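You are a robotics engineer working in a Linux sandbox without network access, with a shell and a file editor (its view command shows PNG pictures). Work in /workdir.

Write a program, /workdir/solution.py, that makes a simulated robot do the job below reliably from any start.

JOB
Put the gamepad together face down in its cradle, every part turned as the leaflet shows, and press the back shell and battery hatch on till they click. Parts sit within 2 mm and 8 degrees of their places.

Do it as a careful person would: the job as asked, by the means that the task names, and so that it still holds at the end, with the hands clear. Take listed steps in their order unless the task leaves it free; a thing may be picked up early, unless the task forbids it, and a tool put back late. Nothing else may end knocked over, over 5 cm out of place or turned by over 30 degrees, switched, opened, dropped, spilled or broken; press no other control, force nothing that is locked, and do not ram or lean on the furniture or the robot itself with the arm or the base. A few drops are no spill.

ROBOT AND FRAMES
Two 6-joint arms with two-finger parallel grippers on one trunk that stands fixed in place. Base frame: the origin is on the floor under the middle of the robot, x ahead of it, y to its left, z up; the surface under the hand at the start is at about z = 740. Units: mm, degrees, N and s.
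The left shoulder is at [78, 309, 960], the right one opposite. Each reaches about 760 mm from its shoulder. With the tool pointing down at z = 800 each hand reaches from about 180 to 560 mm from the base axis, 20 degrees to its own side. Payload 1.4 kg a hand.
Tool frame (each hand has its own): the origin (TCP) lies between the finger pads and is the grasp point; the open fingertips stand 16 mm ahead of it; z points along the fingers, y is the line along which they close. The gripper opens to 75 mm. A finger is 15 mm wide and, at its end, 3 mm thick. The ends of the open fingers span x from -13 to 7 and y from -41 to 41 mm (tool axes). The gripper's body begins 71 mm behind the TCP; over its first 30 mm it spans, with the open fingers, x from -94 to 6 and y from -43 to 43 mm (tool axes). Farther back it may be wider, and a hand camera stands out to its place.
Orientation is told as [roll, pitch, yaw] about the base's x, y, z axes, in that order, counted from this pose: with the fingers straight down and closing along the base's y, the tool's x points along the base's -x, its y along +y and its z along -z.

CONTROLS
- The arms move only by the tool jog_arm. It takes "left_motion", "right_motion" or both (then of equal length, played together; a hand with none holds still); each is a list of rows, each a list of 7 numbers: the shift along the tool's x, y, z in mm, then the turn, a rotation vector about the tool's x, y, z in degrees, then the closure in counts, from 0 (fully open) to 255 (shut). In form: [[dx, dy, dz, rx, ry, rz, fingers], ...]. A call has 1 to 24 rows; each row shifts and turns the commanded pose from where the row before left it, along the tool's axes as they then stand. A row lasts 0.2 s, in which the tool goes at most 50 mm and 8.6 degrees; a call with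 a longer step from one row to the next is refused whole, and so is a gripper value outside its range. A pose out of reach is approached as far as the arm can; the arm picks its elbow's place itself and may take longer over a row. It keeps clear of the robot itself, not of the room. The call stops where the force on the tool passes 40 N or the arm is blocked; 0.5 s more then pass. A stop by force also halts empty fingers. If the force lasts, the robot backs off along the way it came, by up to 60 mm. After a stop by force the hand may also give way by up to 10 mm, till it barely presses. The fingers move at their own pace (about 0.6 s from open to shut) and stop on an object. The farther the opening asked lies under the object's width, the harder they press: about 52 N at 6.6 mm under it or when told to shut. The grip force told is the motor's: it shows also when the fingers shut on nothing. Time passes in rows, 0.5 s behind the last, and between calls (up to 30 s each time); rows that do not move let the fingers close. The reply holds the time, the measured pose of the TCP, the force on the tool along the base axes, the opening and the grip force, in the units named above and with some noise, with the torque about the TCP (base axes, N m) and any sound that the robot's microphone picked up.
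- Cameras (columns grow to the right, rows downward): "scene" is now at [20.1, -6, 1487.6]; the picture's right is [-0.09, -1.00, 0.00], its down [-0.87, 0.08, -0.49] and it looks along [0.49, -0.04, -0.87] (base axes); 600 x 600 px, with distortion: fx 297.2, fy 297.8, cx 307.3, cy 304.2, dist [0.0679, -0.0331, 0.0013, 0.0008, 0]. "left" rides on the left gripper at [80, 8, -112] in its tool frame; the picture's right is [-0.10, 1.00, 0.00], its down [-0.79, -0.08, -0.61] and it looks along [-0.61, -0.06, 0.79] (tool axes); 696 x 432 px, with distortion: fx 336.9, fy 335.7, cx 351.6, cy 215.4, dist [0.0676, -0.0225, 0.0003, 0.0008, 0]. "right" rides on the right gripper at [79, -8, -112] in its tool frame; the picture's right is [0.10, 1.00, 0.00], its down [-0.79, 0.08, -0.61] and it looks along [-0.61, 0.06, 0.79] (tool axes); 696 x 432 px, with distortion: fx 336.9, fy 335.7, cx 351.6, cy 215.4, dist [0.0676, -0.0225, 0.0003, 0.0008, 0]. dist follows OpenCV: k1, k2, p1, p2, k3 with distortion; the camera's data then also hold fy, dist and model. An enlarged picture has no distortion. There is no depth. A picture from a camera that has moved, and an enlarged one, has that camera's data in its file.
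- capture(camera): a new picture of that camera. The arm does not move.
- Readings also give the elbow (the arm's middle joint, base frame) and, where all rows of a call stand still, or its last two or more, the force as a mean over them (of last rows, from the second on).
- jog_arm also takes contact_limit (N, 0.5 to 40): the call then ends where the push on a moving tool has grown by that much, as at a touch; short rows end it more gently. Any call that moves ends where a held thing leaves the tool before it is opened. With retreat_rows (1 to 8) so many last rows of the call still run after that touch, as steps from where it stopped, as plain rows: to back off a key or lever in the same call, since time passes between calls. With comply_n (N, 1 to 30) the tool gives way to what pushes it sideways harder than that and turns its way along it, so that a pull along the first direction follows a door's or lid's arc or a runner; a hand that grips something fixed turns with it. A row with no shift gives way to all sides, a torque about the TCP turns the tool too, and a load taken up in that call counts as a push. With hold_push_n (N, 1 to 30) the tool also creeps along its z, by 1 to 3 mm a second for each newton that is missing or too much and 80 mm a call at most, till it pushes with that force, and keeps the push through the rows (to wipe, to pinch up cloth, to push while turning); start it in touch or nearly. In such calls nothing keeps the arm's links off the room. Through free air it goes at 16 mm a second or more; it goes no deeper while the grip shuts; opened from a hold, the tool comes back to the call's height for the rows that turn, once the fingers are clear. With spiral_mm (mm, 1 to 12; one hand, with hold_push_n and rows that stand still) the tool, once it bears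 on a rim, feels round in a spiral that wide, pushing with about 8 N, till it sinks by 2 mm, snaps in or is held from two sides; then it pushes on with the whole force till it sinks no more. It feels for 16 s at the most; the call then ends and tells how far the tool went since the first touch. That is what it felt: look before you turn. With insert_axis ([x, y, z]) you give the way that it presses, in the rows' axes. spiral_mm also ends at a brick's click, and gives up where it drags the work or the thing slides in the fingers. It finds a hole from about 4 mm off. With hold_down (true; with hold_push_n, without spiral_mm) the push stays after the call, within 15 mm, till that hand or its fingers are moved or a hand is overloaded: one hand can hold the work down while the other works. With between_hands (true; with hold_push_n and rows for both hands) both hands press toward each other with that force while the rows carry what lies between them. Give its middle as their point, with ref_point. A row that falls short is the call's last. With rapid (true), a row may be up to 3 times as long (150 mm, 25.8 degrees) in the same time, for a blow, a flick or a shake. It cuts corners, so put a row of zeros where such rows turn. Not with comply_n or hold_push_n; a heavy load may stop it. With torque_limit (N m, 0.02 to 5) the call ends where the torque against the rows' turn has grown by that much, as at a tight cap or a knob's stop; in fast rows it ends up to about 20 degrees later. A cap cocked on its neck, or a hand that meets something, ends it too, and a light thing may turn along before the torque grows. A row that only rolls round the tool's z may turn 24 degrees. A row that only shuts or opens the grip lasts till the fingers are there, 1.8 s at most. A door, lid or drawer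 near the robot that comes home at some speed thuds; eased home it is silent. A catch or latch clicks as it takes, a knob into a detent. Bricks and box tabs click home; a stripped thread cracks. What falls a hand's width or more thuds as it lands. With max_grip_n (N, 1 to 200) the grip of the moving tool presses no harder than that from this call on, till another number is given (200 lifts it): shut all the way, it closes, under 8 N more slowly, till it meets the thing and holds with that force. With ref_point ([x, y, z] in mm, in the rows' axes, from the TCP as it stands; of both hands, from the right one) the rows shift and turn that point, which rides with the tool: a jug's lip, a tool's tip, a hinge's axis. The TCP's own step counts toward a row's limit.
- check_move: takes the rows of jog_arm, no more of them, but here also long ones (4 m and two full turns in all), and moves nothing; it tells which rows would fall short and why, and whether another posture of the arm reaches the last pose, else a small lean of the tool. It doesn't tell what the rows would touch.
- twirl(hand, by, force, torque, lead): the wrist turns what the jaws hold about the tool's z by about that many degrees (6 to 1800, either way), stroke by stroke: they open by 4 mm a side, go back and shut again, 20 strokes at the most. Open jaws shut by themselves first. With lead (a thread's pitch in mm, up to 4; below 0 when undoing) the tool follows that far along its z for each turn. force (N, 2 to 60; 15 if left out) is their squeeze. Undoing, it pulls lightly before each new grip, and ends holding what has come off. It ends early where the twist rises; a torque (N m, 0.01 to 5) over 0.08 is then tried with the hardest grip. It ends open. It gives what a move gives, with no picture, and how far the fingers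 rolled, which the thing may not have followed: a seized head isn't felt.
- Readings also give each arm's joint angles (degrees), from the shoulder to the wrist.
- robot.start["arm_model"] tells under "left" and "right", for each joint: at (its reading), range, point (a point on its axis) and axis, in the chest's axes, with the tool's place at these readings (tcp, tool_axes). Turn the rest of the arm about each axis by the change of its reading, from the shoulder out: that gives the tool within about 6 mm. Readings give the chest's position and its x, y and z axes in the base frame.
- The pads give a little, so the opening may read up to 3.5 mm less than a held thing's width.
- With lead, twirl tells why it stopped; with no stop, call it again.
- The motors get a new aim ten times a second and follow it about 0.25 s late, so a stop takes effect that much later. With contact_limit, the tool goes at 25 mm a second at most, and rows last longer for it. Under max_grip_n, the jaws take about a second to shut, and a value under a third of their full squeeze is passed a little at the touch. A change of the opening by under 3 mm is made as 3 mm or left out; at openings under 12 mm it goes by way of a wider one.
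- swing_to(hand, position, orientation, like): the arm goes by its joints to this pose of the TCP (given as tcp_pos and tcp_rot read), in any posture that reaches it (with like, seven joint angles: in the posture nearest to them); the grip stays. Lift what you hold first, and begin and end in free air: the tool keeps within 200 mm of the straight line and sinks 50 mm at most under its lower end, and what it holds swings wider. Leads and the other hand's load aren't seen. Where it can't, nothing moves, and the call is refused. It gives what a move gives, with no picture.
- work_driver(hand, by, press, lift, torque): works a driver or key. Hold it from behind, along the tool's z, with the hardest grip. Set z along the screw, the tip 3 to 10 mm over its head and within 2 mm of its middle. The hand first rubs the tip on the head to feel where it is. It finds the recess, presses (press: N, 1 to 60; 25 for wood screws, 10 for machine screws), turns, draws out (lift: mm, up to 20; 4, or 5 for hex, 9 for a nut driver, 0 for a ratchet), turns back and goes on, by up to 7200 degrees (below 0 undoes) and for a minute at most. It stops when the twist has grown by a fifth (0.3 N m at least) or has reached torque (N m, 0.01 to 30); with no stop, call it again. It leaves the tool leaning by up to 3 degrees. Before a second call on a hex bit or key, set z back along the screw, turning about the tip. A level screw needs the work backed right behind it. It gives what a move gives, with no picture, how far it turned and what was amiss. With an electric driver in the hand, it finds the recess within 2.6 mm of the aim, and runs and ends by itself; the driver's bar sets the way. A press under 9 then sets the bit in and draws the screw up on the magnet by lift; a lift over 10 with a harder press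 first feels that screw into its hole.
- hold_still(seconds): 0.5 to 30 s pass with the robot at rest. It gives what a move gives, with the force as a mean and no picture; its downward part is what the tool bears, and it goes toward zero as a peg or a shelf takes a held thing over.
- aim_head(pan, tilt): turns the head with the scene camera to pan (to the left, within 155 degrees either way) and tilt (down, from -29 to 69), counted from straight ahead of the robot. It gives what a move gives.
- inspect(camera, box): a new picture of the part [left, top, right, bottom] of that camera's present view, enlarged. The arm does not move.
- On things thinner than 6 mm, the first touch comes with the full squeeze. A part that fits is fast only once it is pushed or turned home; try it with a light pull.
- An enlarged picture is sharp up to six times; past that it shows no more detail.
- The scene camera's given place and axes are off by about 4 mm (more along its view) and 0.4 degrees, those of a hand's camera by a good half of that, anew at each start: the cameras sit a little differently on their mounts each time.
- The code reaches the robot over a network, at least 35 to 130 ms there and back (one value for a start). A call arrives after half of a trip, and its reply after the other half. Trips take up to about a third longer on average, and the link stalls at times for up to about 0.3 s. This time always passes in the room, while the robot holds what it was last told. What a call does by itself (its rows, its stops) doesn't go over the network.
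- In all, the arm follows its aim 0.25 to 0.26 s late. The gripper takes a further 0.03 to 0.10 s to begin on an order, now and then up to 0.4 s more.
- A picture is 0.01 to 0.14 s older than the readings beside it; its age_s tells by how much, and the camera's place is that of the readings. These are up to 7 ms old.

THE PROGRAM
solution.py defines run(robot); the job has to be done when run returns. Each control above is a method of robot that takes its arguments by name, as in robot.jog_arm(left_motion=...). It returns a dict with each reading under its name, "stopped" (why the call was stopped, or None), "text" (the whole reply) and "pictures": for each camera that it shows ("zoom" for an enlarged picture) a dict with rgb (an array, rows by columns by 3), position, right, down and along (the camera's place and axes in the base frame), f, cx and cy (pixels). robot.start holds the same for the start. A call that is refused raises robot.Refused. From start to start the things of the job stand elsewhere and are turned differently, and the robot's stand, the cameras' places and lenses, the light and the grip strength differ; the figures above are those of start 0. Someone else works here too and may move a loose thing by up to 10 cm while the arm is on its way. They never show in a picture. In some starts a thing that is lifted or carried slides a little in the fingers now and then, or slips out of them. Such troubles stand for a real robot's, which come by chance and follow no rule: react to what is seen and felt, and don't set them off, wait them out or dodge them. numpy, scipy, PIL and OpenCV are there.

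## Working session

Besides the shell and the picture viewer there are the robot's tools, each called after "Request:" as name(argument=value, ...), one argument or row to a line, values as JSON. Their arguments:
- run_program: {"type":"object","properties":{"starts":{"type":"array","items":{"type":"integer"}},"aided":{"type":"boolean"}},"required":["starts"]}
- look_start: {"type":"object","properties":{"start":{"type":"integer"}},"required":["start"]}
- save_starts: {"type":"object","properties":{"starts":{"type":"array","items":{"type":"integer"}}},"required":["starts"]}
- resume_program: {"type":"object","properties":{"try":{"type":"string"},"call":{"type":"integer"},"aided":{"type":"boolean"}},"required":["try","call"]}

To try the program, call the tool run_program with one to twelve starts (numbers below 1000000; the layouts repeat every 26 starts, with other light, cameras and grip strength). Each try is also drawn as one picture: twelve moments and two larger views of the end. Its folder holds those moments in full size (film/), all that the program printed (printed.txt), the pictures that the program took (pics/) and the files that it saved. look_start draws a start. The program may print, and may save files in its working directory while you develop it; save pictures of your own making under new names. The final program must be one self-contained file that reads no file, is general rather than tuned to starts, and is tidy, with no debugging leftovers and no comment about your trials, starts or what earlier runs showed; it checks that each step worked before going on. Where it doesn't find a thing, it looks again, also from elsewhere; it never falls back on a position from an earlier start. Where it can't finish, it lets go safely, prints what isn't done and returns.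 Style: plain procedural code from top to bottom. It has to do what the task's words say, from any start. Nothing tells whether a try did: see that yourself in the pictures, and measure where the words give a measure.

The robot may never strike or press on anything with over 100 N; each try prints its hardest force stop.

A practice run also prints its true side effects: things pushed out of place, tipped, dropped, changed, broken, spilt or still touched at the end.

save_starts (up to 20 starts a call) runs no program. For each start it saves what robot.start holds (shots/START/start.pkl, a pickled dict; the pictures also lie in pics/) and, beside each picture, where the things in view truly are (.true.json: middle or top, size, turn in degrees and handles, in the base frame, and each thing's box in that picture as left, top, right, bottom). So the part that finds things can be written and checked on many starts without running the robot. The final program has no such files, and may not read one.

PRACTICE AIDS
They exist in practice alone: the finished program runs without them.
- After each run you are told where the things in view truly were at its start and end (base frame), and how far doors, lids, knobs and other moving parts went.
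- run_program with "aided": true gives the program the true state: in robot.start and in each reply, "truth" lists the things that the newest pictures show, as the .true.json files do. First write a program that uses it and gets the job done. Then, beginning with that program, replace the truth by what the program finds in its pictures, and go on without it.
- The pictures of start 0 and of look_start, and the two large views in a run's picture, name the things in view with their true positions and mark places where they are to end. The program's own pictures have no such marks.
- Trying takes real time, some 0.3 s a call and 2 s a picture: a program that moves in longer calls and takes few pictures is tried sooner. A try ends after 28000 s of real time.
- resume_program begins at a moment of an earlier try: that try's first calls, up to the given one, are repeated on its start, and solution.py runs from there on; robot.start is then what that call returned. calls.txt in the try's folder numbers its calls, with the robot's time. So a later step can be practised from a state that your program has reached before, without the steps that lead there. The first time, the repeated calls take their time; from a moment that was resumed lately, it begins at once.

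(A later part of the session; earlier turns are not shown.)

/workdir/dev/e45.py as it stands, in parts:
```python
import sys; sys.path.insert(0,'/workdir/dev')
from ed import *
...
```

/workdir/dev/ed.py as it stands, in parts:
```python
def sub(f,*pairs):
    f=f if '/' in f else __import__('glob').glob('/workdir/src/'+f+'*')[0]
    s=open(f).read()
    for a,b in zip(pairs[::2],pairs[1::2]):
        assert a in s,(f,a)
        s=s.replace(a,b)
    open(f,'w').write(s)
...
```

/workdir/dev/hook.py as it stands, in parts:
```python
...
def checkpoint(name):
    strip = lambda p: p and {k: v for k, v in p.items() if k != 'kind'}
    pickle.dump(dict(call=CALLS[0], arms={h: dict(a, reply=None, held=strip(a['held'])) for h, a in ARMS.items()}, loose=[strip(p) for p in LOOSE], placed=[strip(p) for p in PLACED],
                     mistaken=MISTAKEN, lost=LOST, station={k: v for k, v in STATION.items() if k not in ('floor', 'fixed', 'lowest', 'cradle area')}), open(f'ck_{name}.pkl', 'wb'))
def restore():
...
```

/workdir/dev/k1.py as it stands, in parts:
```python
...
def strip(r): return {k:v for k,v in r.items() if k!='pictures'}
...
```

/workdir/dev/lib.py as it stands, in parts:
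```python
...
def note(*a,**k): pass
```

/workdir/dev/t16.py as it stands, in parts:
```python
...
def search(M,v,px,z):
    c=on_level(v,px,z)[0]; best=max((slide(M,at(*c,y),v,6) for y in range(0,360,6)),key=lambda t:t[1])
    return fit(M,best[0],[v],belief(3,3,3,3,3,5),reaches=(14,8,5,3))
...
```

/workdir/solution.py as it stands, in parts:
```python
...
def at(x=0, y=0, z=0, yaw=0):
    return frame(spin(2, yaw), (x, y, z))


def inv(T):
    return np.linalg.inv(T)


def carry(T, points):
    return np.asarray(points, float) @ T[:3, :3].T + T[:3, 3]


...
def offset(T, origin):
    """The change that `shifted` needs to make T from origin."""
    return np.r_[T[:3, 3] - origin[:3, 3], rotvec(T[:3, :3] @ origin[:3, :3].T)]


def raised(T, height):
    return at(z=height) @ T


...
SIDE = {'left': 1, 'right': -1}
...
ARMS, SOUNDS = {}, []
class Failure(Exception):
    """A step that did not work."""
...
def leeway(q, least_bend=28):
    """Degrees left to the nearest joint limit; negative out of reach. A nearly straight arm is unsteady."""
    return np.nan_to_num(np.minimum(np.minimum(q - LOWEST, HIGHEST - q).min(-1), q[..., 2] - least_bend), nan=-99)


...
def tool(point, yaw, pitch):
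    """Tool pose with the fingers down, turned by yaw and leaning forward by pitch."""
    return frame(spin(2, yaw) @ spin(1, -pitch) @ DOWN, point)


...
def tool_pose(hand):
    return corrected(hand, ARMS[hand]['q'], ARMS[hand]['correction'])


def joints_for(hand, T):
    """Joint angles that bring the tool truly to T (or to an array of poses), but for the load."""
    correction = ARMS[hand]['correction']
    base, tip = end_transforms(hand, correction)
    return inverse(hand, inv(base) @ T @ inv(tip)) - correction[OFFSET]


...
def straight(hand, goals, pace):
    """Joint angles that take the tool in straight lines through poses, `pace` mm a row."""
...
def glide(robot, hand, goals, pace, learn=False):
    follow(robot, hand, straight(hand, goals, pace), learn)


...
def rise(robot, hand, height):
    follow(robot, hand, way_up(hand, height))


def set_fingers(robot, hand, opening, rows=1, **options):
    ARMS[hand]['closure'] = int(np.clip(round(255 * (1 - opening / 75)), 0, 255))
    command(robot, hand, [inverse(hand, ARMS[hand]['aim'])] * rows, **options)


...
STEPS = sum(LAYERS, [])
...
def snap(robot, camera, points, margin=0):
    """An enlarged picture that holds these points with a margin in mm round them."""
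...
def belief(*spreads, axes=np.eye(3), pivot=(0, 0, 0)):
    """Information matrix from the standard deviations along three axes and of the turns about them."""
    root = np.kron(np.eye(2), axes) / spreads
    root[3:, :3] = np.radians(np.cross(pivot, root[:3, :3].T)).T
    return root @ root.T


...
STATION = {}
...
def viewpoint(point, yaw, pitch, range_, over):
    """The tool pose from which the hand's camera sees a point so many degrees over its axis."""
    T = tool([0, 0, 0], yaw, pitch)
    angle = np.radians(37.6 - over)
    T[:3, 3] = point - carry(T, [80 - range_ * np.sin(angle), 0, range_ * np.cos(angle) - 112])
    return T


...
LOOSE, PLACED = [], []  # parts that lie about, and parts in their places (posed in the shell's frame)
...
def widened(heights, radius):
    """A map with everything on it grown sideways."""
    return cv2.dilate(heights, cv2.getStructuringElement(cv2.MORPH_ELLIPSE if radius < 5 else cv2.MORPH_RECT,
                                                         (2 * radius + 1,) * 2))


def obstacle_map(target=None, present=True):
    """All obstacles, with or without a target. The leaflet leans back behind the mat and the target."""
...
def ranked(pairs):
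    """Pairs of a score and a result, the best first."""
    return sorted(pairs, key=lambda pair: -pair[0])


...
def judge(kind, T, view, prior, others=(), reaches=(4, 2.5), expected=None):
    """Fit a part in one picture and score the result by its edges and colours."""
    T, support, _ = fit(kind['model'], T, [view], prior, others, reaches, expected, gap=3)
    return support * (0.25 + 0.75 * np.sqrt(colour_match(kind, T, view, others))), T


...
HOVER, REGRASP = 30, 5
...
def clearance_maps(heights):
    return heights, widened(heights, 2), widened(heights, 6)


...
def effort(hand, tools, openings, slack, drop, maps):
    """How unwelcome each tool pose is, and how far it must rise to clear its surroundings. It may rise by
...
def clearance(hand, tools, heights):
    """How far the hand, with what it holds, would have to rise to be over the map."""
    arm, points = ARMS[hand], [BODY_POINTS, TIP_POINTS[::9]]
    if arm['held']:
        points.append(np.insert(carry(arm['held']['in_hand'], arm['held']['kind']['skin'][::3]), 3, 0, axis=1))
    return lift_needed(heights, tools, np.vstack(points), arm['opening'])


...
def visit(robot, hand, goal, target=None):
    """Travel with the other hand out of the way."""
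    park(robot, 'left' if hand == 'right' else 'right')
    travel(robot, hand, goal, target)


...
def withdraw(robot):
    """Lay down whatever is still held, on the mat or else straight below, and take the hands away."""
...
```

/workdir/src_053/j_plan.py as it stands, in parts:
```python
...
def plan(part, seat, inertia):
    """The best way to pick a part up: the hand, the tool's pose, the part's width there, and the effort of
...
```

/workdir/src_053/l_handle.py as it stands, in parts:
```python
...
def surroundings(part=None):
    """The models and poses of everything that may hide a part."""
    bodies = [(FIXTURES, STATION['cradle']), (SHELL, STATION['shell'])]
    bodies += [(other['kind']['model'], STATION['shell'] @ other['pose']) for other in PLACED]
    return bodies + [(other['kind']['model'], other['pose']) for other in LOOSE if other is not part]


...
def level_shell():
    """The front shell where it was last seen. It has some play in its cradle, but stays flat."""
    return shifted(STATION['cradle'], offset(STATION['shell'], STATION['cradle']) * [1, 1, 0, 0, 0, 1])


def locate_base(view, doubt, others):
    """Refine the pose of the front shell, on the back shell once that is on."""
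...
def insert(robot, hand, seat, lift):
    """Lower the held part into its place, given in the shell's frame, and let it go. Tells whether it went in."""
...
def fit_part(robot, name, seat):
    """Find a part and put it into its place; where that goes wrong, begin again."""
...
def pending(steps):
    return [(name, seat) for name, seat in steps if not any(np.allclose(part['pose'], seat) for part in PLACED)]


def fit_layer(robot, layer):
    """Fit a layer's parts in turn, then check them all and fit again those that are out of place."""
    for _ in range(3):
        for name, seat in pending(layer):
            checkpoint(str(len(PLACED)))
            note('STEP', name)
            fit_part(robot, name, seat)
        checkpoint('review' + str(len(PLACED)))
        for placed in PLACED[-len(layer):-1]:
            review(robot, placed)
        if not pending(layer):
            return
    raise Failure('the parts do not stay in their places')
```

View /workdir/pics/m.png

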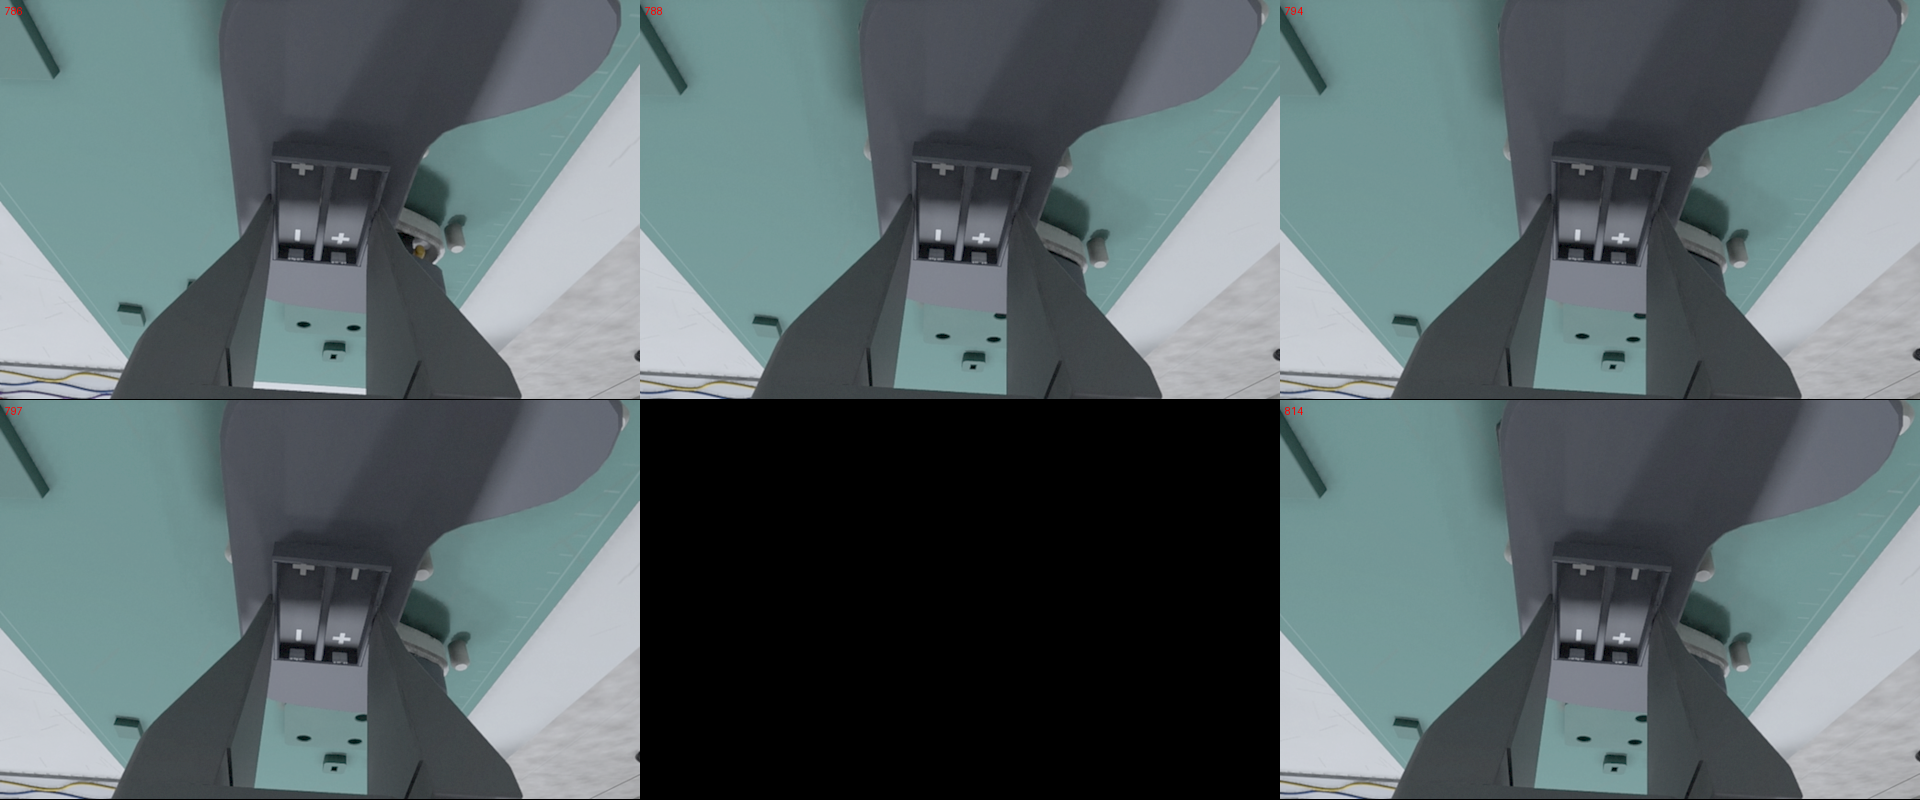

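```bash
cd /workdir && python3 - <<'E'
import glob,re
g=lambda p,l:(re.search(p,l) or [0,'?'])[1]
for f in sorted(glob.glob('runs/036_start*/notes.txt')+glob.glob('runs/04[029]_start*/notes.txt')+glob.glob('runs/05[02]_start*/notes.txt')):
    on=False; out=''; plan=''
    for l in open(f):
        if 'plan back shell' in l: on=True; plan=l
        if 'STEP cell' in l or 'plan cell' in l: on=False
        if not on: continue
        if 'insert back shell' in l:
            out+="\n              "+plan.split()[4][0]+' w'+g(r'width=(\d+)',plan)+' cost='+g(r'cost=([\w.]+)',l)+' sl='+g(r'slant=(\d+)',l)
        if 'dipped' in l: out+=' d['+' '.join(l.split('[')[1].split()[:3])+']'
        if 'BLOCKED' in l: out+=' B('+g(r'beside=([\d.]+)',l)+','+g(r'height=([-\d.]+)',l)+')'
        if 'pushed' in l: out+=' p'
        if 'NOT DONE' in l: out+=' NOT'
        if 'SEATED' in l: out+=' OK'
        if 'TROUBLE' in l: out+=' TROUBLE'
    if out: print(f[5:-10],out.strip()[:420])
E
sed -n '735,800p' runs/053_start85/calls.txt | awk '{printf "%s:%s:%s ",$1,$2,$4}'
```

```text
036_start13 r w37 cost=0.74 sl=26 d[0.63 0.55 3.57] p p p NOT
              r w55 cost=4.74 sl=36 d[-0.54 -0.09 2.1] p p p OK
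036_start15 NOT NOT
              l w55 cost=1.06 sl=36 d[2.05 -0.69 6.73] B(?,?) d[-0.25 0.37 2.11] p p OK
036_start16 r w55 cost=5.07 sl=56 d[-0.46 -0.55 0.98] p p OK
036_start17 r w55 cost=1.09 sl=42 d[-1.18 -0.29 2.01] p OK
036_start18 r w55 cost=3.79 sl=57 d[1.06 1.16 7.45] B(?,?) d[-2.94 -0.08 3.22] B(?,?) d[-1.33 -1.57 5.77] B(?,?) d[-1.12 0.67 6.87] B(?,?) d[1.45 2.06 6.74] B(?,?) d[-2.5 -1.73 2.23] p p OK
036_start19 r w37 cost=0.80 sl=26 d[0.69 -0.18 3.67] p p p NOT TROUBLE TROUBLE
              l w37 cost=6.22 sl=52 d[-0.73 0.98 1.2] p p p OK
036_start20 r w55 cost=1.22 sl=46 d[-0.41 -0.48 1.66] p OK
036_start21 r w55 cost=1.30 sl=42 d[-0.2 -0.43 2.19] p p OK
036_start22 r w37 cost=2.06 sl=52 d[0.71 1.05 2.15] p p OK
040_start26 r w55 cost=1.62 sl=51 d[1.21 0.89 8.35] B(2.29,8.61) NOT
              r w37 cost=1.34 sl=42 d[-0.37 0.09 3.01] p p p NOT
              l w55 cost=6.23 sl=52 d[-0.3 0.1 2.31] p p p NOT
              l w37 cost=6.60 sl=52 d[0.3 0.21 4.82] B(0.66,4.49) d[0.8 -1.17 5.68] B(1.45,4.48) d[0.81 -1.45 5.72] B(1.97,5.15) d[1.01 0.64 5.7] B(1.60,5.40) d[1.75 -0.43 5.68] B(2.33,5.53) d[-0.29 -0.58 5.52] B(0.65,4.97) NOT
       
040_start27 r w55 cost=0.67 sl=37 d[-0.07 -0.3 1.62] p p OK
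040_start28 TROUBLE NOT
              r w37 cost=1.04 sl=42 d[0.03 -0.19 1.86] p p OK
040_start29 r w37 cost=2.04 sl=52 d[0.29 0.42 4.02] p p OK
040_start30 NOT
              r w55 cost=1.13 sl=41 d[-1.37 -0.16 2.8] B(1.54,1.63) d[0.83 0.21 6.03] B(2.56,5.21) d[-0.05 -0.28 2.83] p p p NOT
              r w37 cost=5.26 sl=42 d[1.02 0.83 6.19] B(0.64,4.98) d[0.39 0.64 5.87] B(0.28,4.76) d[1.01 1.62 5.58] B(0.82,4.72) d[-0.87 -1.38 1.47] p p OK
040_start31 r w55 cost=1.15 sl=42 d[0.06 0.08 2.79] p p OK
040_start32 r w55 cost=1.26 sl=47 d[-0.05 -0.27 3.36] p p p NOT
              l w55 cost=4.90 sl=36 d[1.07 -0.75 7.77] B(0.60,6.34) d[0.91 -0.64 5.02] B(3.23,2.48) d[-0.16 0.26 3.18] B(1.57,3.26) d[-1.07 -0.11 2.88] p p p NOT
              l w37 cost=4.89 sl=38 d[-0.08 -0.38 4.8] B(0.84,3.27) d[0.79 -1 6.23] B(1.33,5.25) d[1.32 -2.54 6.65] B(2.60,5.68) d[0.67 0.14 6.6] B(0.70,5.61) d[1.13 -0.82 6.13] B(1.26,5.19) d[-0 -1.04 6.36
040_start39 r w37 cost=0.73 sl=26 d[-0.93 -1.13 1.66] p p OK
040_start40 r w37 cost=0.58 sl=27 d[-0.38 -0.33 1.5] p p p OK
040_start49 r w55 cost=7.96 sl=57 d[-0.59 -0.96 1.97] p p OK
040_start50 r w55 cost=3.82 sl=56 d[0.95 0.85 5.09] B(3.03,4.90) d[-0 0.05 2.28] p p p NOT
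042_start34 r w37 cost=2.72 sl=52 d[-0.33 -0.27 2.43] p OK
042_start35 NOT
              l w37 cost=1.80 sl=18 d[-1.29 0.38 2.01] p p OK
042_start36 NOT
              r w37 cost=4.22 sl=12 d[-0.26 -0.36 3.2] p p p NOT
              l w55 cost=7.35 sl=52 d[0.03 -0.43 4.35] p p p OK
042_start37 r w55 cost=1.72 sl=52 d[1.75 1.1 8.05] B(2.32,5.60) d[-0.54 -0.39 2.69] p p OK
042_start38 r w55 cost=2.89 sl=52 d[-0.76 -0.66 1.62] p p p OK
042_start41 NOT NOT
              l w55 cost=1.04 sl=36 d[0.32 -0.07 2.88] p OK
042_start42 r w55 cost=5.14 sl=56 d[-0.06 -0.15 1.98] p OK
042_start43 r w55 cost=1.10 sl=42 d[0.19 -0.17 1.46] p p OK
042_start44 r w55 cost=3.92 sl=57 d[0.3 0.11 3.4] p p p OK
042_start51 r w55 cost=16.43 sl=66 d[-0.04 -0.91 0.94] p p OK
042_start76 r w55 cost=3.55 sl=56 d[-0.67 -0.33 0.9] p p p OK
049_start60 r w37 cost=2.70 sl=52
              r w37 cost=2.92 sl=51 d[-0.81 -0.64 1.41] p p OK
049_start65 r w37 cost=0.72 sl=27 d[-0.44 -0.29 1.89] p p p p NOT
              r w55 cost=4.73 sl=32 d[0.09 -0.02 1.88] p p OK
049_start66 r w37 cost=0.57 sl=27 d[-1 -1.34 1.67] p p OK
050_start52 r w55 cost=1.60 sl=51 d[-0.3 -0.55 2.13] p p OK
050_start67 NOT NOT
              l w55 cost=1.07 sl=36 d[-0.3 0.38 1.67] p p p OK
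050_start68 r w55 cost=5.28 sl=57 d[-0.29 -0.56 1.09] p p OK
050_start69 r w55 cost=1.12 sl=42 d[-0.24 -0.05 3.22] p p OK
052_start69 r w55 cost=1.12 sl=42 d[0.06 -0.18 2.52] p p OK
735:1316.5:jog_arm 736:1318.1:jog_arm 737:1318.2:inspect 738:1320.4:jog_arm 739:1321.9:jog_arm 740:1322.0:inspect 741:1324.2:jog_arm 742:1325.6:jog_arm 743:1326.9:jog_arm 744:1328.3:jog_arm 745:1329.7:jog_arm 746:1329.7:inspect 747:1331.8:jog_arm 748:1333.2:jog_arm 749:1334.6:jog_arm 750:1336.0:jog_arm 751:1337.4:jog_arm 752:1339.0:jog_arm 753:1340.5:jog_arm 754:1342.1:jog_arm 755:1343.7:jog_arm 756:1343.8:inspect 757:1345.8:jog_arm 758:1347.8:jog_arm 759:1348.8:jog_arm 760:1354.2:jog_arm 761:1357.2:jog_arm 762:1362.4:jog_arm 763:1364.2:jog_arm 764:1365.5:jog_arm 765:1366.9:jog_arm 766:1369.3:jog_arm 767:1373.9:jog_arm 768:1378.4:jog_arm 769:1383.1:jog_arm 770:1387.7:jog_arm 771:1388.6:swing_to 772:1390.6:jog_arm 773:1391.7:jog_arm 774:1397.2:jog_arm 775:1398.0:jog_arm 776:1398.1:inspect 777:1403.6:jog_arm 778:1404.4:jog_arm 779:1404.5:inspect 780:1407.5:jog_arm 781:1409.6:jog_arm 782:1411.0:jog_arm 783:1413.1:jog_arm 784:1414.7:jog_arm 785:1416.2:jog_arm 786:1418.2:jog_arm 787:1418.4:inspect 788:1421.7:jog_arm 789:1421.7:inspect 790:1424.0:jog_arm 791:1424.0:inspect 792:1426.1:jog_arm 793:1427.5:jog_arm 794:1428.8:jog_arm 795:1430.2:jog_arm 796:1431.6:jog_arm 797:1431.7:inspect 798:1434.5:jog_arm 799:1435.9:jog_arm 800:1437.3:jog_arm 
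```

```bash
cd /workdir && cat src/d1_hand.py; grep -n "^def judge" -A22 src/i_find.py; grep -n "^def fit" -A48 src/f_vision.py; grep -n "^def coverage" -A10 src/*.py;  python3 - <<'E'
from PIL import Image, ImageDraw
import glob,re,numpy as np
ids=[834,837,883,894]
W=Image.new('RGB',(2*696,2*432))
for i,k in enumerate(ids):
    f=glob.glob(f'/workdir/runs/053_start85/pics/{k}_*.png')
    im=Image.open(f[0]).convert('RGB'); im.thumbnail((696,432))
    im=Image.fromarray((255*(np.asarray(im)/255)**0.55).astype('uint8'))
    ImageDraw.Draw(im).text((5,5),str(k),fill='red'); W.paste(im,((i%2)*696,(i//2)*432))
W.save('/workdir/pics/m.png')
E
```

```text
def finger(side):
    """A finger's pieces in the tool's frame, with its inner face at y = 0."""
    tip = [(7, 0, 15.55), (7, 2.17, 16), (7, 2.98, 14.94), (-4.1, 0, 15.55), (-4.1, 2.17, 16), (-5.1, 2.98, 14.94)]
    knee = [(7, 0, -11.9), (7, 7.71, -11.9), (-28.35, 0, -11.9), (-28.35, 4, -11.9)]
    root = [(7, 0, -45.3), (7, 21.5, -45.3), (-70, 0, -45.3), (-70, 6, -45.3)]
    heel = [(7, 0, -66), (7, 30, -66), (-94, 0, -66), (-94, 8, -66)]
    return [np.array(piece) * [1, side, 1] for piece in (tip + knee, knee + root, root + heel)]


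@functools.lru_cache(maxsize=500)
def gripper(opening):
    fingers = [solid(piece + [0, side * opening / 2, 0]) for side in (1, -1) for piece in finger(side)]
    model = shape(fingers + [prism(rectangle(-44, 0, 102, 90), -130, -64)])
    heights = model['edges'][:, [2, 5]]
    upright = (np.ptp(heights, axis=1) > 0.1) & (heights.min(1) > -46)
    model['edges'] = model['edges'][upright | (heights.min(1) > 14)]
    model['edges'][:, 12] = 0
    return model


def hand_points():
    """Points on the hand for clearance checks: close together on the fingertips, farther apart on the
    rest. The fourth column tells which way a point goes as the fingers open."""
    tips, rest = [], []
    for side in (1, -1):
        pieces = [solid(piece) for piece in finger(side)]
        fine, coarse = surface(pieces[0], 2.2)[0], np.vstack([surface(piece, 11)[0] for piece in pieces])
        tips.append(np.insert(fine[fine[:, 2] > -6], 3, side, axis=1))
        rest.append(np.insert(coarse[coarse[:, 2] < -10], 3, side, axis=1))
    camera = carry(frame(spin(1, -37.6), (87, 0, -121)), block((0, 0, 0), (24, 40, 24)))
    for piece, spacing in ((block((-44, 0, -80), (102, 90, 30)), 25), (block((-44, 0, -102.5), (102, 128, 45)), 25),
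                           (block((-44, 0, -150), (60, 60, 110)), 40), (block((-80, 0, -60), (30, 90, 14)), 25),
                           (block((40, 0, -120), (80, 24, 10)), 16), (camera, 14)):
        rest.append(np.insert(surface(solid(piece), spacing)[0], 3, 0, axis=1))
    return np.float32(np.vstack(tips)), np.float32(np.vstack(rest))


TIP_POINTS, BODY_POINTS = hand_points()
PINCH, SIGHT = np.array([2, 0, 12.5]), np.array([-0.53, 0, 0.848])


81:def judge(kind, T, view, prior, others=(), reaches=(4, 2.5), expected=None):
82-    """Fit a part in one picture and score the result by its edges and colours."""
83-    T, support, _ = fit(kind['model'], T, [view], prior, others, reaches, expected, gap=3)
84-    return support * (0.25 + 0.75 * np.sqrt(colour_match(kind, T, view, others))), T
85-
86-
87-def recognise(kind, view, poses, reach, doubt, others=()):
88-    """Try poses up to `reach` mm from where a part is thought to be, and lean the best ones. Gives a
89-    score and a pose."""
90-    model, scale = kind['model'], pixels_per_mm(view, poses[0][:3, 3])
91-    factor = reduction(model, scale)
92-    small, tilt_doubt = reduced(view, factor), min(scale / 2, 6)
93-    prior = belief(doubt, doubt, doubt, tilt_doubt, tilt_doubt, 20)
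94-
95-    def judged(results, view, *reaches):
96-        results = [judge(kind, T, view, prior, others, *reaches) for _, T in results]
97-        return ranked((score * usualness(kind, T), T) for score, T in results)
98-
99-    def best_of(poses, reach, count):
100-        rests = {}
101-        for start in poses:
102-            T, votes = slide(model, start, small, reach, others, 1 + (scale / factor > 1.7))
103-            sight = T[:3, 3] - view['pose'][:3, 3]
111:def fit(model, T, views, prior, others=(), reaches=(10, 5, 2.5), expected=None, gap=6):
112-    """Refine a pose on the pictures' edges. Gives the pose, the share of the model's edges that the
113-    pictures bear out, and the information matrix."""
114-    expected = T if expected is None else expected
115-    for reach in reaches:
116-        found = []
117-        for view in views:
118-            points, directions = edge_points(model, T, view, others, gap)
119-            if len(points) > 5:
120-                pixels, normals = edge_normals(view, carry(T, points), directions @ T[:3, :3].T)
121-                found.append((view, points, pixels, normals, *find_edges(view, pixels, normals, int(reach) + 4)))
122-        if not found:
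123-            return expected, 0, prior
124-        for step in (2, 2.5, 3.2, 4):
125-            information, pull, support = prior.copy(), -prior @ offset(T, expected), []
126-            for view, points, pixels, normals, places, clarity in found:
127-                world = carry(T, points)
128-                now, R = project(view, world), view['pose'][:3, :3]
129-                depth = (world - view['pose'][:3, 3]) @ R[:, 2]
130-                slope = np.c_[normals * view['f'], -((now - view['centre']) * normals).sum(1)] @ R.T / depth[:, None]
131-                J = np.c_[slope, np.radians(np.cross(world - T[:3, 3], slope))]
132-                grain = np.hypot(0.8, 0.08 * view['f'] / depth.mean())
133-                spread = max(reach / step, grain)
134-                misses = places - ((now - pixels) * normals).sum(1)[:, None]
135-                weights = clarity * np.exp(-0.5 * (misses / spread) ** 2)
136-                best = np.arange(len(points)), weights.argmax(1)
137-                weight = weights[best] / (2 * spread ** 2 + (0.5 * view['f'] / depth) ** 2)
138-                information += J.T @ (J * weight[:, None])
139-                pull += J.T @ (weight * misses[best])
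140-                support.append((clarity * np.exp(-0.5 * (misses / (1.6 * grain)) ** 2)).max(1))
141-            T = shifted(T, np.linalg.solve(information, pull))
142-    return T, np.concatenate(support).mean(), information
143-
144-
145-def edge_map(view, scale):
146-    """Edge direction (as a doubled angle) and clarity for each pixel of a reduced picture."""
147-    if ('edges', scale) not in view:
148-        image = cv2.resize(np.log(smooth(view) + 25), None, fx=1 / scale, fy=1 / scale, interpolation=cv2.INTER_AREA)
149-        gx, gy = cv2.Sobel(image, -1, 1, 0) / 8, cv2.Sobel(image, -1, 0, 1) / 8
150-        xx, yy, xy = (gx * gx).sum(2), (gy * gy).sum(2), (gx * gy).sum(2)
151-        size = np.sqrt(xx + yy) + 1e-6
152-        view['edges', scale] = np.dstack([xx - yy, 2 * xy]) / (size * (size + 0.08))[..., None]
153-    return view['edges', scale]
154-
155-
156-def slide(model, T, view, reach, others=(), scale=2):
157-    """Shift a pose across the picture, by up to `reach` mm, to where its edges match best."""
158-    points, directions = edge_points(model, T, view, others, gap=2 * scale, most=120)
159-    if len(points) < 6:
src/i_find.py:126:def coverage(model, T, view):
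src/i_find.py-127-    """How well a model accounts for the picture's edges within its outline (0 to 1)."""
src/i_find.py-128-    near = np.zeros(view['rgb'].shape[:2], np.uint8)
src/i_find.py-129-    columns, rows = np.int32(project(view, carry(T, edge_points(model, T, view, gap=1.5, most=2000)[0]))).T
src/i_find.py-130-    near[rows, columns] = 1
src/i_find.py-131-    near, edges = widened(near, int(0.35 * pixels_per_mm(view, T[:3, 3])) + 2), (norm(edge_map(view, 1)) - 0.15).clip(0)
src/i_find.py-132-    return np.sqrt((edges * near).sum() / max((edges * (near | silhouettes(view, [(model, T)]))).sum(), 1e-6))
src/i_find.py-133-
src/i_find.py-134-
src/i_find.py-135-def evenly_lit(view, kind, known):
src/i_find.py-136-    """A picture with the broad shadows on the mat and the table taken out, for a part much smaller than they."""
```

View /workdir/pics/m.png

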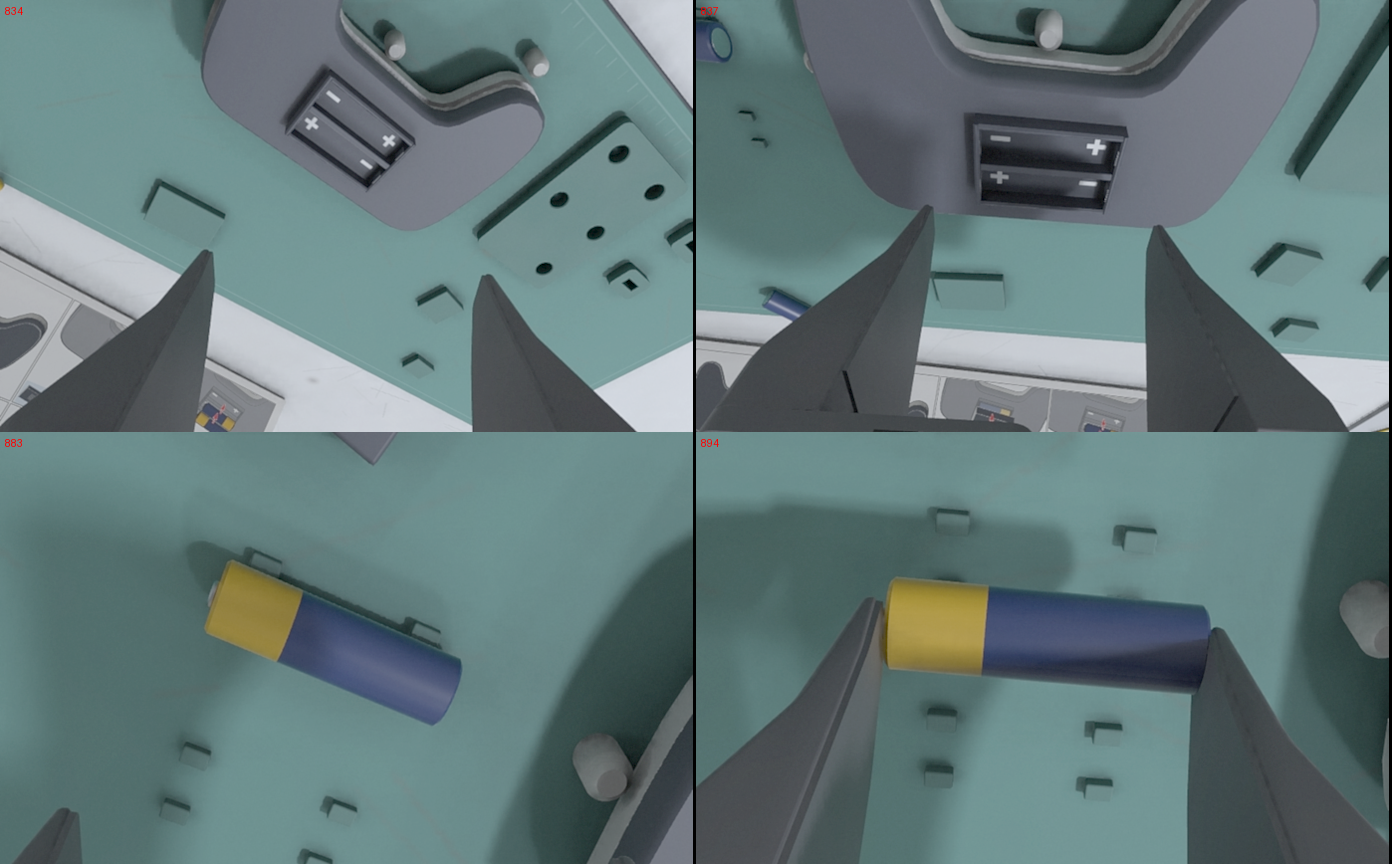

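```bash
cd /workdir && cat > dev/e46.py <<'E'
import sys; sys.path.insert(0,'/workdir/dev')
from ed import *
open('/workdir/src/l_handle.py','a').write('''# ---------------------------------------------------------------- the shoulder buttons under the back shell

def view_of_caps(robot):
    """A picture of the shoulder buttons' caps, taken from the side so that the back shell does not hide them."""
    caps = carry(STATION['shell'], [(34, 41, 10), (34, -41, 10)])
    point, heights, options = caps.mean(0), widened(obstacle_map(), 15) + 8, []
    for hand, yaw, pitch in itertools.product(SIDE, range(-90, 91, 10), range(-5, 45, 5)):
        T = viewpoint(point, yaw, pitch, 230, 18)
        if leeway(joints_for(hand, T)) > 8 and clearance(hand, T, heights)[0] < 0:
            behind = (point - (T @ ARMS[hand]['mount'])[:3, 3]) @ STATION['shell'][:3, 0]
            options.append((-max(behind, 15) - pitch, (hand, T)))
    if not options:
        raise Failure('no hand gets a view of the shoulder buttons')
    hand, T = ranked(options)[0][1]
    visit(robot, hand, T)
    return snap(robot, hand, caps, 22)


def is_askew(view, part):
    """Whether a shoulder button is seen to have swung round its pin."""
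    place, pin = STATION['shell'] @ part['pose'], at(x=-3)
    others = [(model, T) for model, T in surroundings() if model is not part['kind']['model']]
    prior = belief(0.6, 0.6, 0.3, 0.3, 0.3, 3)
    score, T = ranked(judge(part['kind'], place @ pin @ at(yaw=yaw) @ inv(pin), view, prior, others, (6, 4, 2.5))
                      for yaw in range(-20, 21, 4))[0]
    note('cap', view=view, items=[(part['kind']['model'], T)], score=score, off=offset(T, place))
    return score > 0.25 and abs(offset(T, place)[5]) > 5.5


def square_up(robot, part):
    """Nudge a shoulder button's cap with one fingertip on each side of its pin."""
    face = level_shell() @ part['pose'] @ at(5.8, 0, 4.5)
    leaning = np.array([tool([0, 0, 0], 0, pitch) for pitch in range(0, 35, 5)]) @ at(-7, 0, -11)
    before, against = face @ at(x=9) @ leaning, face @ at(x=-3) @ leaning
    costs = {hand: effort(hand, before, 14, 0, 0, clearance_maps(obstacle_map()))[0] for hand in SIDE}
    hand = min(SIDE, key=lambda hand: costs[hand].min())
    k = costs[hand].argmin()
    note('square', hand, costs=costs[hand])
    if np.isinf(costs[hand][k]):
        return
    visit(robot, hand, raised(before[k], HOVER))
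    set_fingers(robot, hand, 14)
    glide(robot, hand, [raised(before[k], 8), before[k]], 4)
    glide(robot, hand, [against[k]], 2)
    note('nudged', view=snap(robot, hand, face[:3, 3], 25), off=offset(tool_pose(hand), against[k]), force=np.array(ARMS[hand]['reply'][hand + '_force']))
    glide(robot, hand, [before[k]], 3)
    rise(robot, hand, HOVER)
    set_fingers(robot, hand, 75)


def check_shoulders(robot):
    """The back shell can swing a shoulder button round its pin as it goes on: look, and set it straight."""
    for tries_left in (2, 1, 0):
        view = view_of_caps(robot)
        locate_base(view, 1, [])
        askew = [part for part in PLACED if part['name'] == 'shoulder button' and is_askew(view, part)]
        if not askew:
            return
        for part in askew if tries_left else []:
            square_up(robot, part)
    PLACED[:] = [part for part in PLACED if all(part is not other for other in askew)]
    raise Failure('a shoulder button stays askew')


''')
sub('m_run','''            fit_layer(robot, layer)
''','''            fit_layer(robot, layer)
        check_shoulders(robot)
''')
E
python3 dev/e46.py && cat > dev/r14.py <<'E'
def spoil(robot, part, side):
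    """practice only: turn a shoulder button with the shut fingers"""
    face = level_shell() @ part['pose'] @ at(5.8, 9 * side, 4.5)
    leaning = np.array([tool([0, 0, 0], 0, pitch) for pitch in range(0, 35, 5)]) @ at(-7, 0, -11)
    before, against = face @ at(x=9) @ leaning, face @ at(x=-2.5) @ leaning
    costs = {hand: effort(hand, before, 0, 0, 0, clearance_maps(obstacle_map()))[0] for hand in SIDE}
    hand = min(SIDE, key=lambda hand: costs[hand].min()); k = costs[hand].argmin()
    visit(robot, hand, raised(before[k], HOVER))
    set_fingers(robot, hand, 0, max_grip_n=15)
    glide(robot, hand, [raised(before[k], 8), before[k]], 4)
    glide(robot, hand, [against[k]], 2)
    glide(robot, hand, [before[k]], 3)
    rise(robot, hand, HOVER)
    set_fingers(robot, hand, 75)

def run(robot):
    restore()
    try:
        name, seat = pending(STEPS)[0]
        fit_part(robot, name, seat)
        checkpoint('shellon')
        check_shoulders(robot)
        note('SPOIL')
        for part, side in zip([p for p in PLACED if p['name'] == 'shoulder button'], (1, 1)):
            spoil(robot, part, side)
        check_shoulders(robot)
    except Failure as why:
        print('FAILED', why)
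    withdraw(robot)
E
dev/resume.sh dev/r14.py 050_start69 16 && python3 -c "import ast;ast.parse(open('solution.py').read())"
```

```text
runs/050_start69/ck_16.pkl call 614
```

Request:
resume_program(
  try="050_start69",
  call=614,
)

```text
start 69: the program ran to its end; ended at 1225 s after 76 calls; force stops 0; side effects: none; picture: runs/054_start69/film.png
truly, at the start (base frame, mm): pad button middle [261.0, 48.0, 757.0], turned -136.0 degrees; pad button middle [296.0, 347.0, 757.0], turned -59.0 degrees; pad button middle [436.0, 90.0, 757.0], turned -163.0 degrees; home button middle [354.0, 279.0, 757.0], turned -81.0 degrees; pad button middle [534.0, 176.0, 757.0], turned 167.0 degrees; menu button middle [279.0, 121.0, 757.0], turned -141.0 degrees; large contact pad middle [450.0, 295.0, 759.0], turned -82.0 degrees; shoulder button middle [536.0, 360.0, 756.0], turned 75.0 degrees; rumble motor middle [328.0, -256.0, 758.0], turned 31.0 degrees; menu button middle [450.0, 366.0, 757.0], turned 166.0 degrees; large contact pad middle [450.0, 225.0, 759.0], turned -102.0 degrees; shoulder button middle [492.0, 133.0, 756.0], turned 122.0 degrees; rumble motor middle [581.0, 26.0, 748.0], turned -81.0 degrees; direction pad middle [347.0, 339.0, 757.0], turned 129.0 degrees; small contact pad middle [515.0, 265.0, 759.0], turned -98.0 degrees; gamepad circuit board middle [500.0, 35.0, 760.0], turned -86.0 degrees
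truly, at the end (base frame, mm): shoulder button middle [402.0, 29.0, 765.0], turned -90.0 degrees; rumble motor middle [325.0, 7.0, 767.0], turned -91.0 degrees; shoulder button middle [403.0, 110.0, 765.0], turned -89.0 degrees; rumble motor middle [326.0, 132.0, 767.0], turned -90.0 degrees; gamepad circuit board middle [368.0, 69.0, 774.0], turned -91.0 degrees; penlight cell middle [343.0, -98.0, 760.0], turned -122.0 degrees; penlight cell middle [392.0, -80.0, 758.0], turned 90.0 degrees; gamepad back shell middle [352.0, 70.0, 779.0], turned -90.0 degrees; battery hatch middle [413.0, -155.0, 758.0], turned -77.0 degrees; yellow small plug middle [506.0, 451.0, 749.0], turned 90.0 degrees; blue flat plug middle [513.0, 489.0, 749.0], turned 90.0 degrees; purple small plug middle [503.0, 527.0, 749.0], turned 90.0 degrees; red flat plug middle [511.0, 565.0, 749.0], turned 90.0 degrees; green small plug middle [502.0, 603.0, 749.0], turned 90.0 degrees; gamepad front shell middle [352.0, 70.0, 767.0], turned -90.0 degrees
real 374 cpu 13
```

```bash
cd /workdir; grep -n "cap\|square\|nudged\|SPOIL\|TROUBLE" runs/054_start69/notes.txt | tail -40; cat dev/r14.py; tail -120 src/l_handle.py
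```

```text
52:c662 cap #8 score=0.50 off=[-0.51 -0.09 0.01 0.01 0.07 -2.71]
53:c662 cap #8 score=0.55 off=[-0.25 -0.21 0.01 0 0.01 -1]
54:c662 SPOIL
59:c678 cap #9 score=0.41 off=[0.09 0.32 0.01 0.01 -0.05 8.35]
60:c678 cap #9 score=0.54 off=[-0.41 -0.04 -0 -0.01 0.15 0.14]
61:c678 square left costs=[0.74 0.71 0.86 1.1 1.43 1.82 2.28]
63:c683 nudged #10 off=[4.91 0.06 1.47 -0.46 -1.07 0.18] force=[7.9 -5.2 -1.5]
66:c688 cap #11 score=0.51 off=[-0.36 0.42 -0.05 0.02 0.11 -0.29]
67:c688 cap #11 score=0.54 off=[-0.46 -0.14 0 -0.01 0.15 0.69]
def spoil(robot, part, side):
    """practice only: turn a shoulder button with the shut fingers"""
    face = level_shell() @ part['pose'] @ at(5.8, 9 * side, 4.5)
    leaning = np.array([tool([0, 0, 0], 0, pitch) for pitch in range(0, 35, 5)]) @ at(-7, 0, -11)
    before, against = face @ at(x=9) @ leaning, face @ at(x=-2.5) @ leaning
    costs = {hand: effort(hand, before, 0, 0, 0, clearance_maps(obstacle_map()))[0] for hand in SIDE}
    hand = min(SIDE, key=lambda hand: costs[hand].min()); k = costs[hand].argmin()
    visit(robot, hand, raised(before[k], HOVER))
    set_fingers(robot, hand, 0, max_grip_n=15)
    glide(robot, hand, [raised(before[k], 8), before[k]], 4)
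    glide(robot, hand, [against[k]], 2)
    glide(robot, hand, [before[k]], 3)
    rise(robot, hand, HOVER)
    set_fingers(robot, hand, 75)

def run(robot):
    restore()
    try:
        name, seat = pending(STEPS)[0]
        fit_part(robot, name, seat)
        checkpoint('shellon')
        check_shoulders(robot)
        note('SPOIL')
        for part, side in zip([p for p in PLACED if p['name'] == 'shoulder button'], (1, 1)):
            spoil(robot, part, side)
        check_shoulders(robot)
    except Failure as why:
        print('FAILED', why)
    withdraw(robot)
            for hand in holding():
                put_down(robot, hand, STATION['shell'] @ seat)
            if STATION.get('bumped'):
                check_station(robot)
            part = find(robot, name, STATION['shell'] @ seat, troubles)
            if not part:
                break
            done = seat_part(robot, part, seat)
            note('SEATED' if done else 'NOT DONE')
        except Failure as trouble:  # note
            note('TROUBLE', trouble)
            troubles += 1
            recover(robot)
            done = KINDS[name]['crown'] and snapped() and not holding()
        if done:
            forget(part)
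            PLACED.append(dict(part, pose=seat))
            return
    raise Failure(f'the {name} could not be fitted')


def review(robot, placed):
    """Look at a placed part again, since fitting its neighbours may have unseated it. If so, it is loose again."""
    part = dict(placed, pose=STATION['shell'] @ placed['pose'])
    PLACED[:] = [other for other in PLACED if other is not placed]
    LOOSE.append(part)
    try:
        seated = is_seated(robot, look_at(robot, part, 0), part, placed['pose'])
    except Failure:
        recover(robot)
        seated = True
    note('REVIEWED' if seated else 'UNSEATED', part['name'])
    if seated:
        forget(part)
        PLACED.append(placed)


def pending(steps):
    return [(name, seat) for name, seat in steps if not any(np.allclose(part['pose'], seat) for part in PLACED)]


def fit_layer(robot, layer):
    """Fit a layer's parts in turn, then check them all and fit again those that are out of place."""
    for _ in range(3):
        for name, seat in pending(layer):
            checkpoint(str(len(PLACED)))
            note('STEP', name)
            fit_part(robot, name, seat)
        checkpoint('review' + str(len(PLACED)))
        for placed in PLACED[-len(layer):-1]:
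            review(robot, placed)
        if not pending(layer):
            return
    raise Failure('the parts do not stay in their places')


# ---------------------------------------------------------------- the shoulder buttons under the back shell

def view_of_caps(robot):
    """A picture of the shoulder buttons' caps, taken from the side so that the back shell does not hide them."""
    caps = carry(STATION['shell'], [(34, 41, 10), (34, -41, 10)])
    point, heights, options = caps.mean(0), widened(obstacle_map(), 15) + 8, []
    for hand, yaw, pitch in itertools.product(SIDE, range(-90, 91, 10), range(-5, 45, 5)):
        T = viewpoint(point, yaw, pitch, 230, 18)
        if leeway(joints_for(hand, T)) > 8 and clearance(hand, T, heights)[0] < 0:
            behind = (point - (T @ ARMS[hand]['mount'])[:3, 3]) @ STATION['shell'][:3, 0]
            options.append((-max(behind, 15) - pitch, (hand, T)))
    if not options:
        raise Failure('no hand gets a view of the shoulder buttons')
    hand, T = ranked(options)[0][1]
    visit(robot, hand, T)
    return snap(robot, hand, caps, 22)


def is_askew(view, part):
    """Whether a shoulder button is seen to have swung round its pin."""
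    place, pin = STATION['shell'] @ part['pose'], at(x=-3)
    others = [(model, T) for model, T in surroundings() if model is not part['kind']['model']]
    prior = belief(0.6, 0.6, 0.3, 0.3, 0.3, 3)
    score, T = ranked(judge(part['kind'], place @ pin @ at(yaw=yaw) @ inv(pin), view, prior, others, (6, 4, 2.5))
                      for yaw in range(-20, 21, 4))[0]
    note('cap', view=view, items=[(part['kind']['model'], T)], score=score, off=offset(T, place))
    return score > 0.25 and abs(offset(T, place)[5]) > 5.5


def square_up(robot, part):
    """Nudge a shoulder button's cap with one fingertip on each side of its pin."""
    face = level_shell() @ part['pose'] @ at(5.8, 0, 4.5)
    leaning = np.array([tool([0, 0, 0], 0, pitch) for pitch in range(0, 35, 5)]) @ at(-7, 0, -11)
    before, against = face @ at(x=9) @ leaning, face @ at(x=-3) @ leaning
    costs = {hand: effort(hand, before, 14, 0, 0, clearance_maps(obstacle_map()))[0] for hand in SIDE}
    hand = min(SIDE, key=lambda hand: costs[hand].min())
    k = costs[hand].argmin()
    note('square', hand, costs=costs[hand])
    if np.isinf(costs[hand][k]):
        return
    visit(robot, hand, raised(before[k], HOVER))
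    set_fingers(robot, hand, 14)
    glide(robot, hand, [raised(before[k], 8), before[k]], 4)
    glide(robot, hand, [against[k]], 2)
    note('nudged', view=snap(robot, hand, face[:3, 3], 25), off=offset(tool_pose(hand), against[k]), force=np.array(ARMS[hand]['reply'][hand + '_force']))
    glide(robot, hand, [before[k]], 3)
    rise(robot, hand, HOVER)
    set_fingers(robot, hand, 75)


def check_shoulders(robot):
    """The back shell can swing a shoulder button round its pin as it goes on: look, and set it straight."""
    for tries_left in (2, 1, 0):
        view = view_of_caps(robot)
        locate_base(view, 1, [])
        askew = [part for part in PLACED if part['name'] == 'shoulder button' and is_askew(view, part)]
        if not askew:
            return
        for part in askew if tries_left else []:
            square_up(robot, part)
    PLACED[:] = [part for part in PLACED if all(part is not other for other in askew)]
    raise Failure('a shoulder button stays askew')
```

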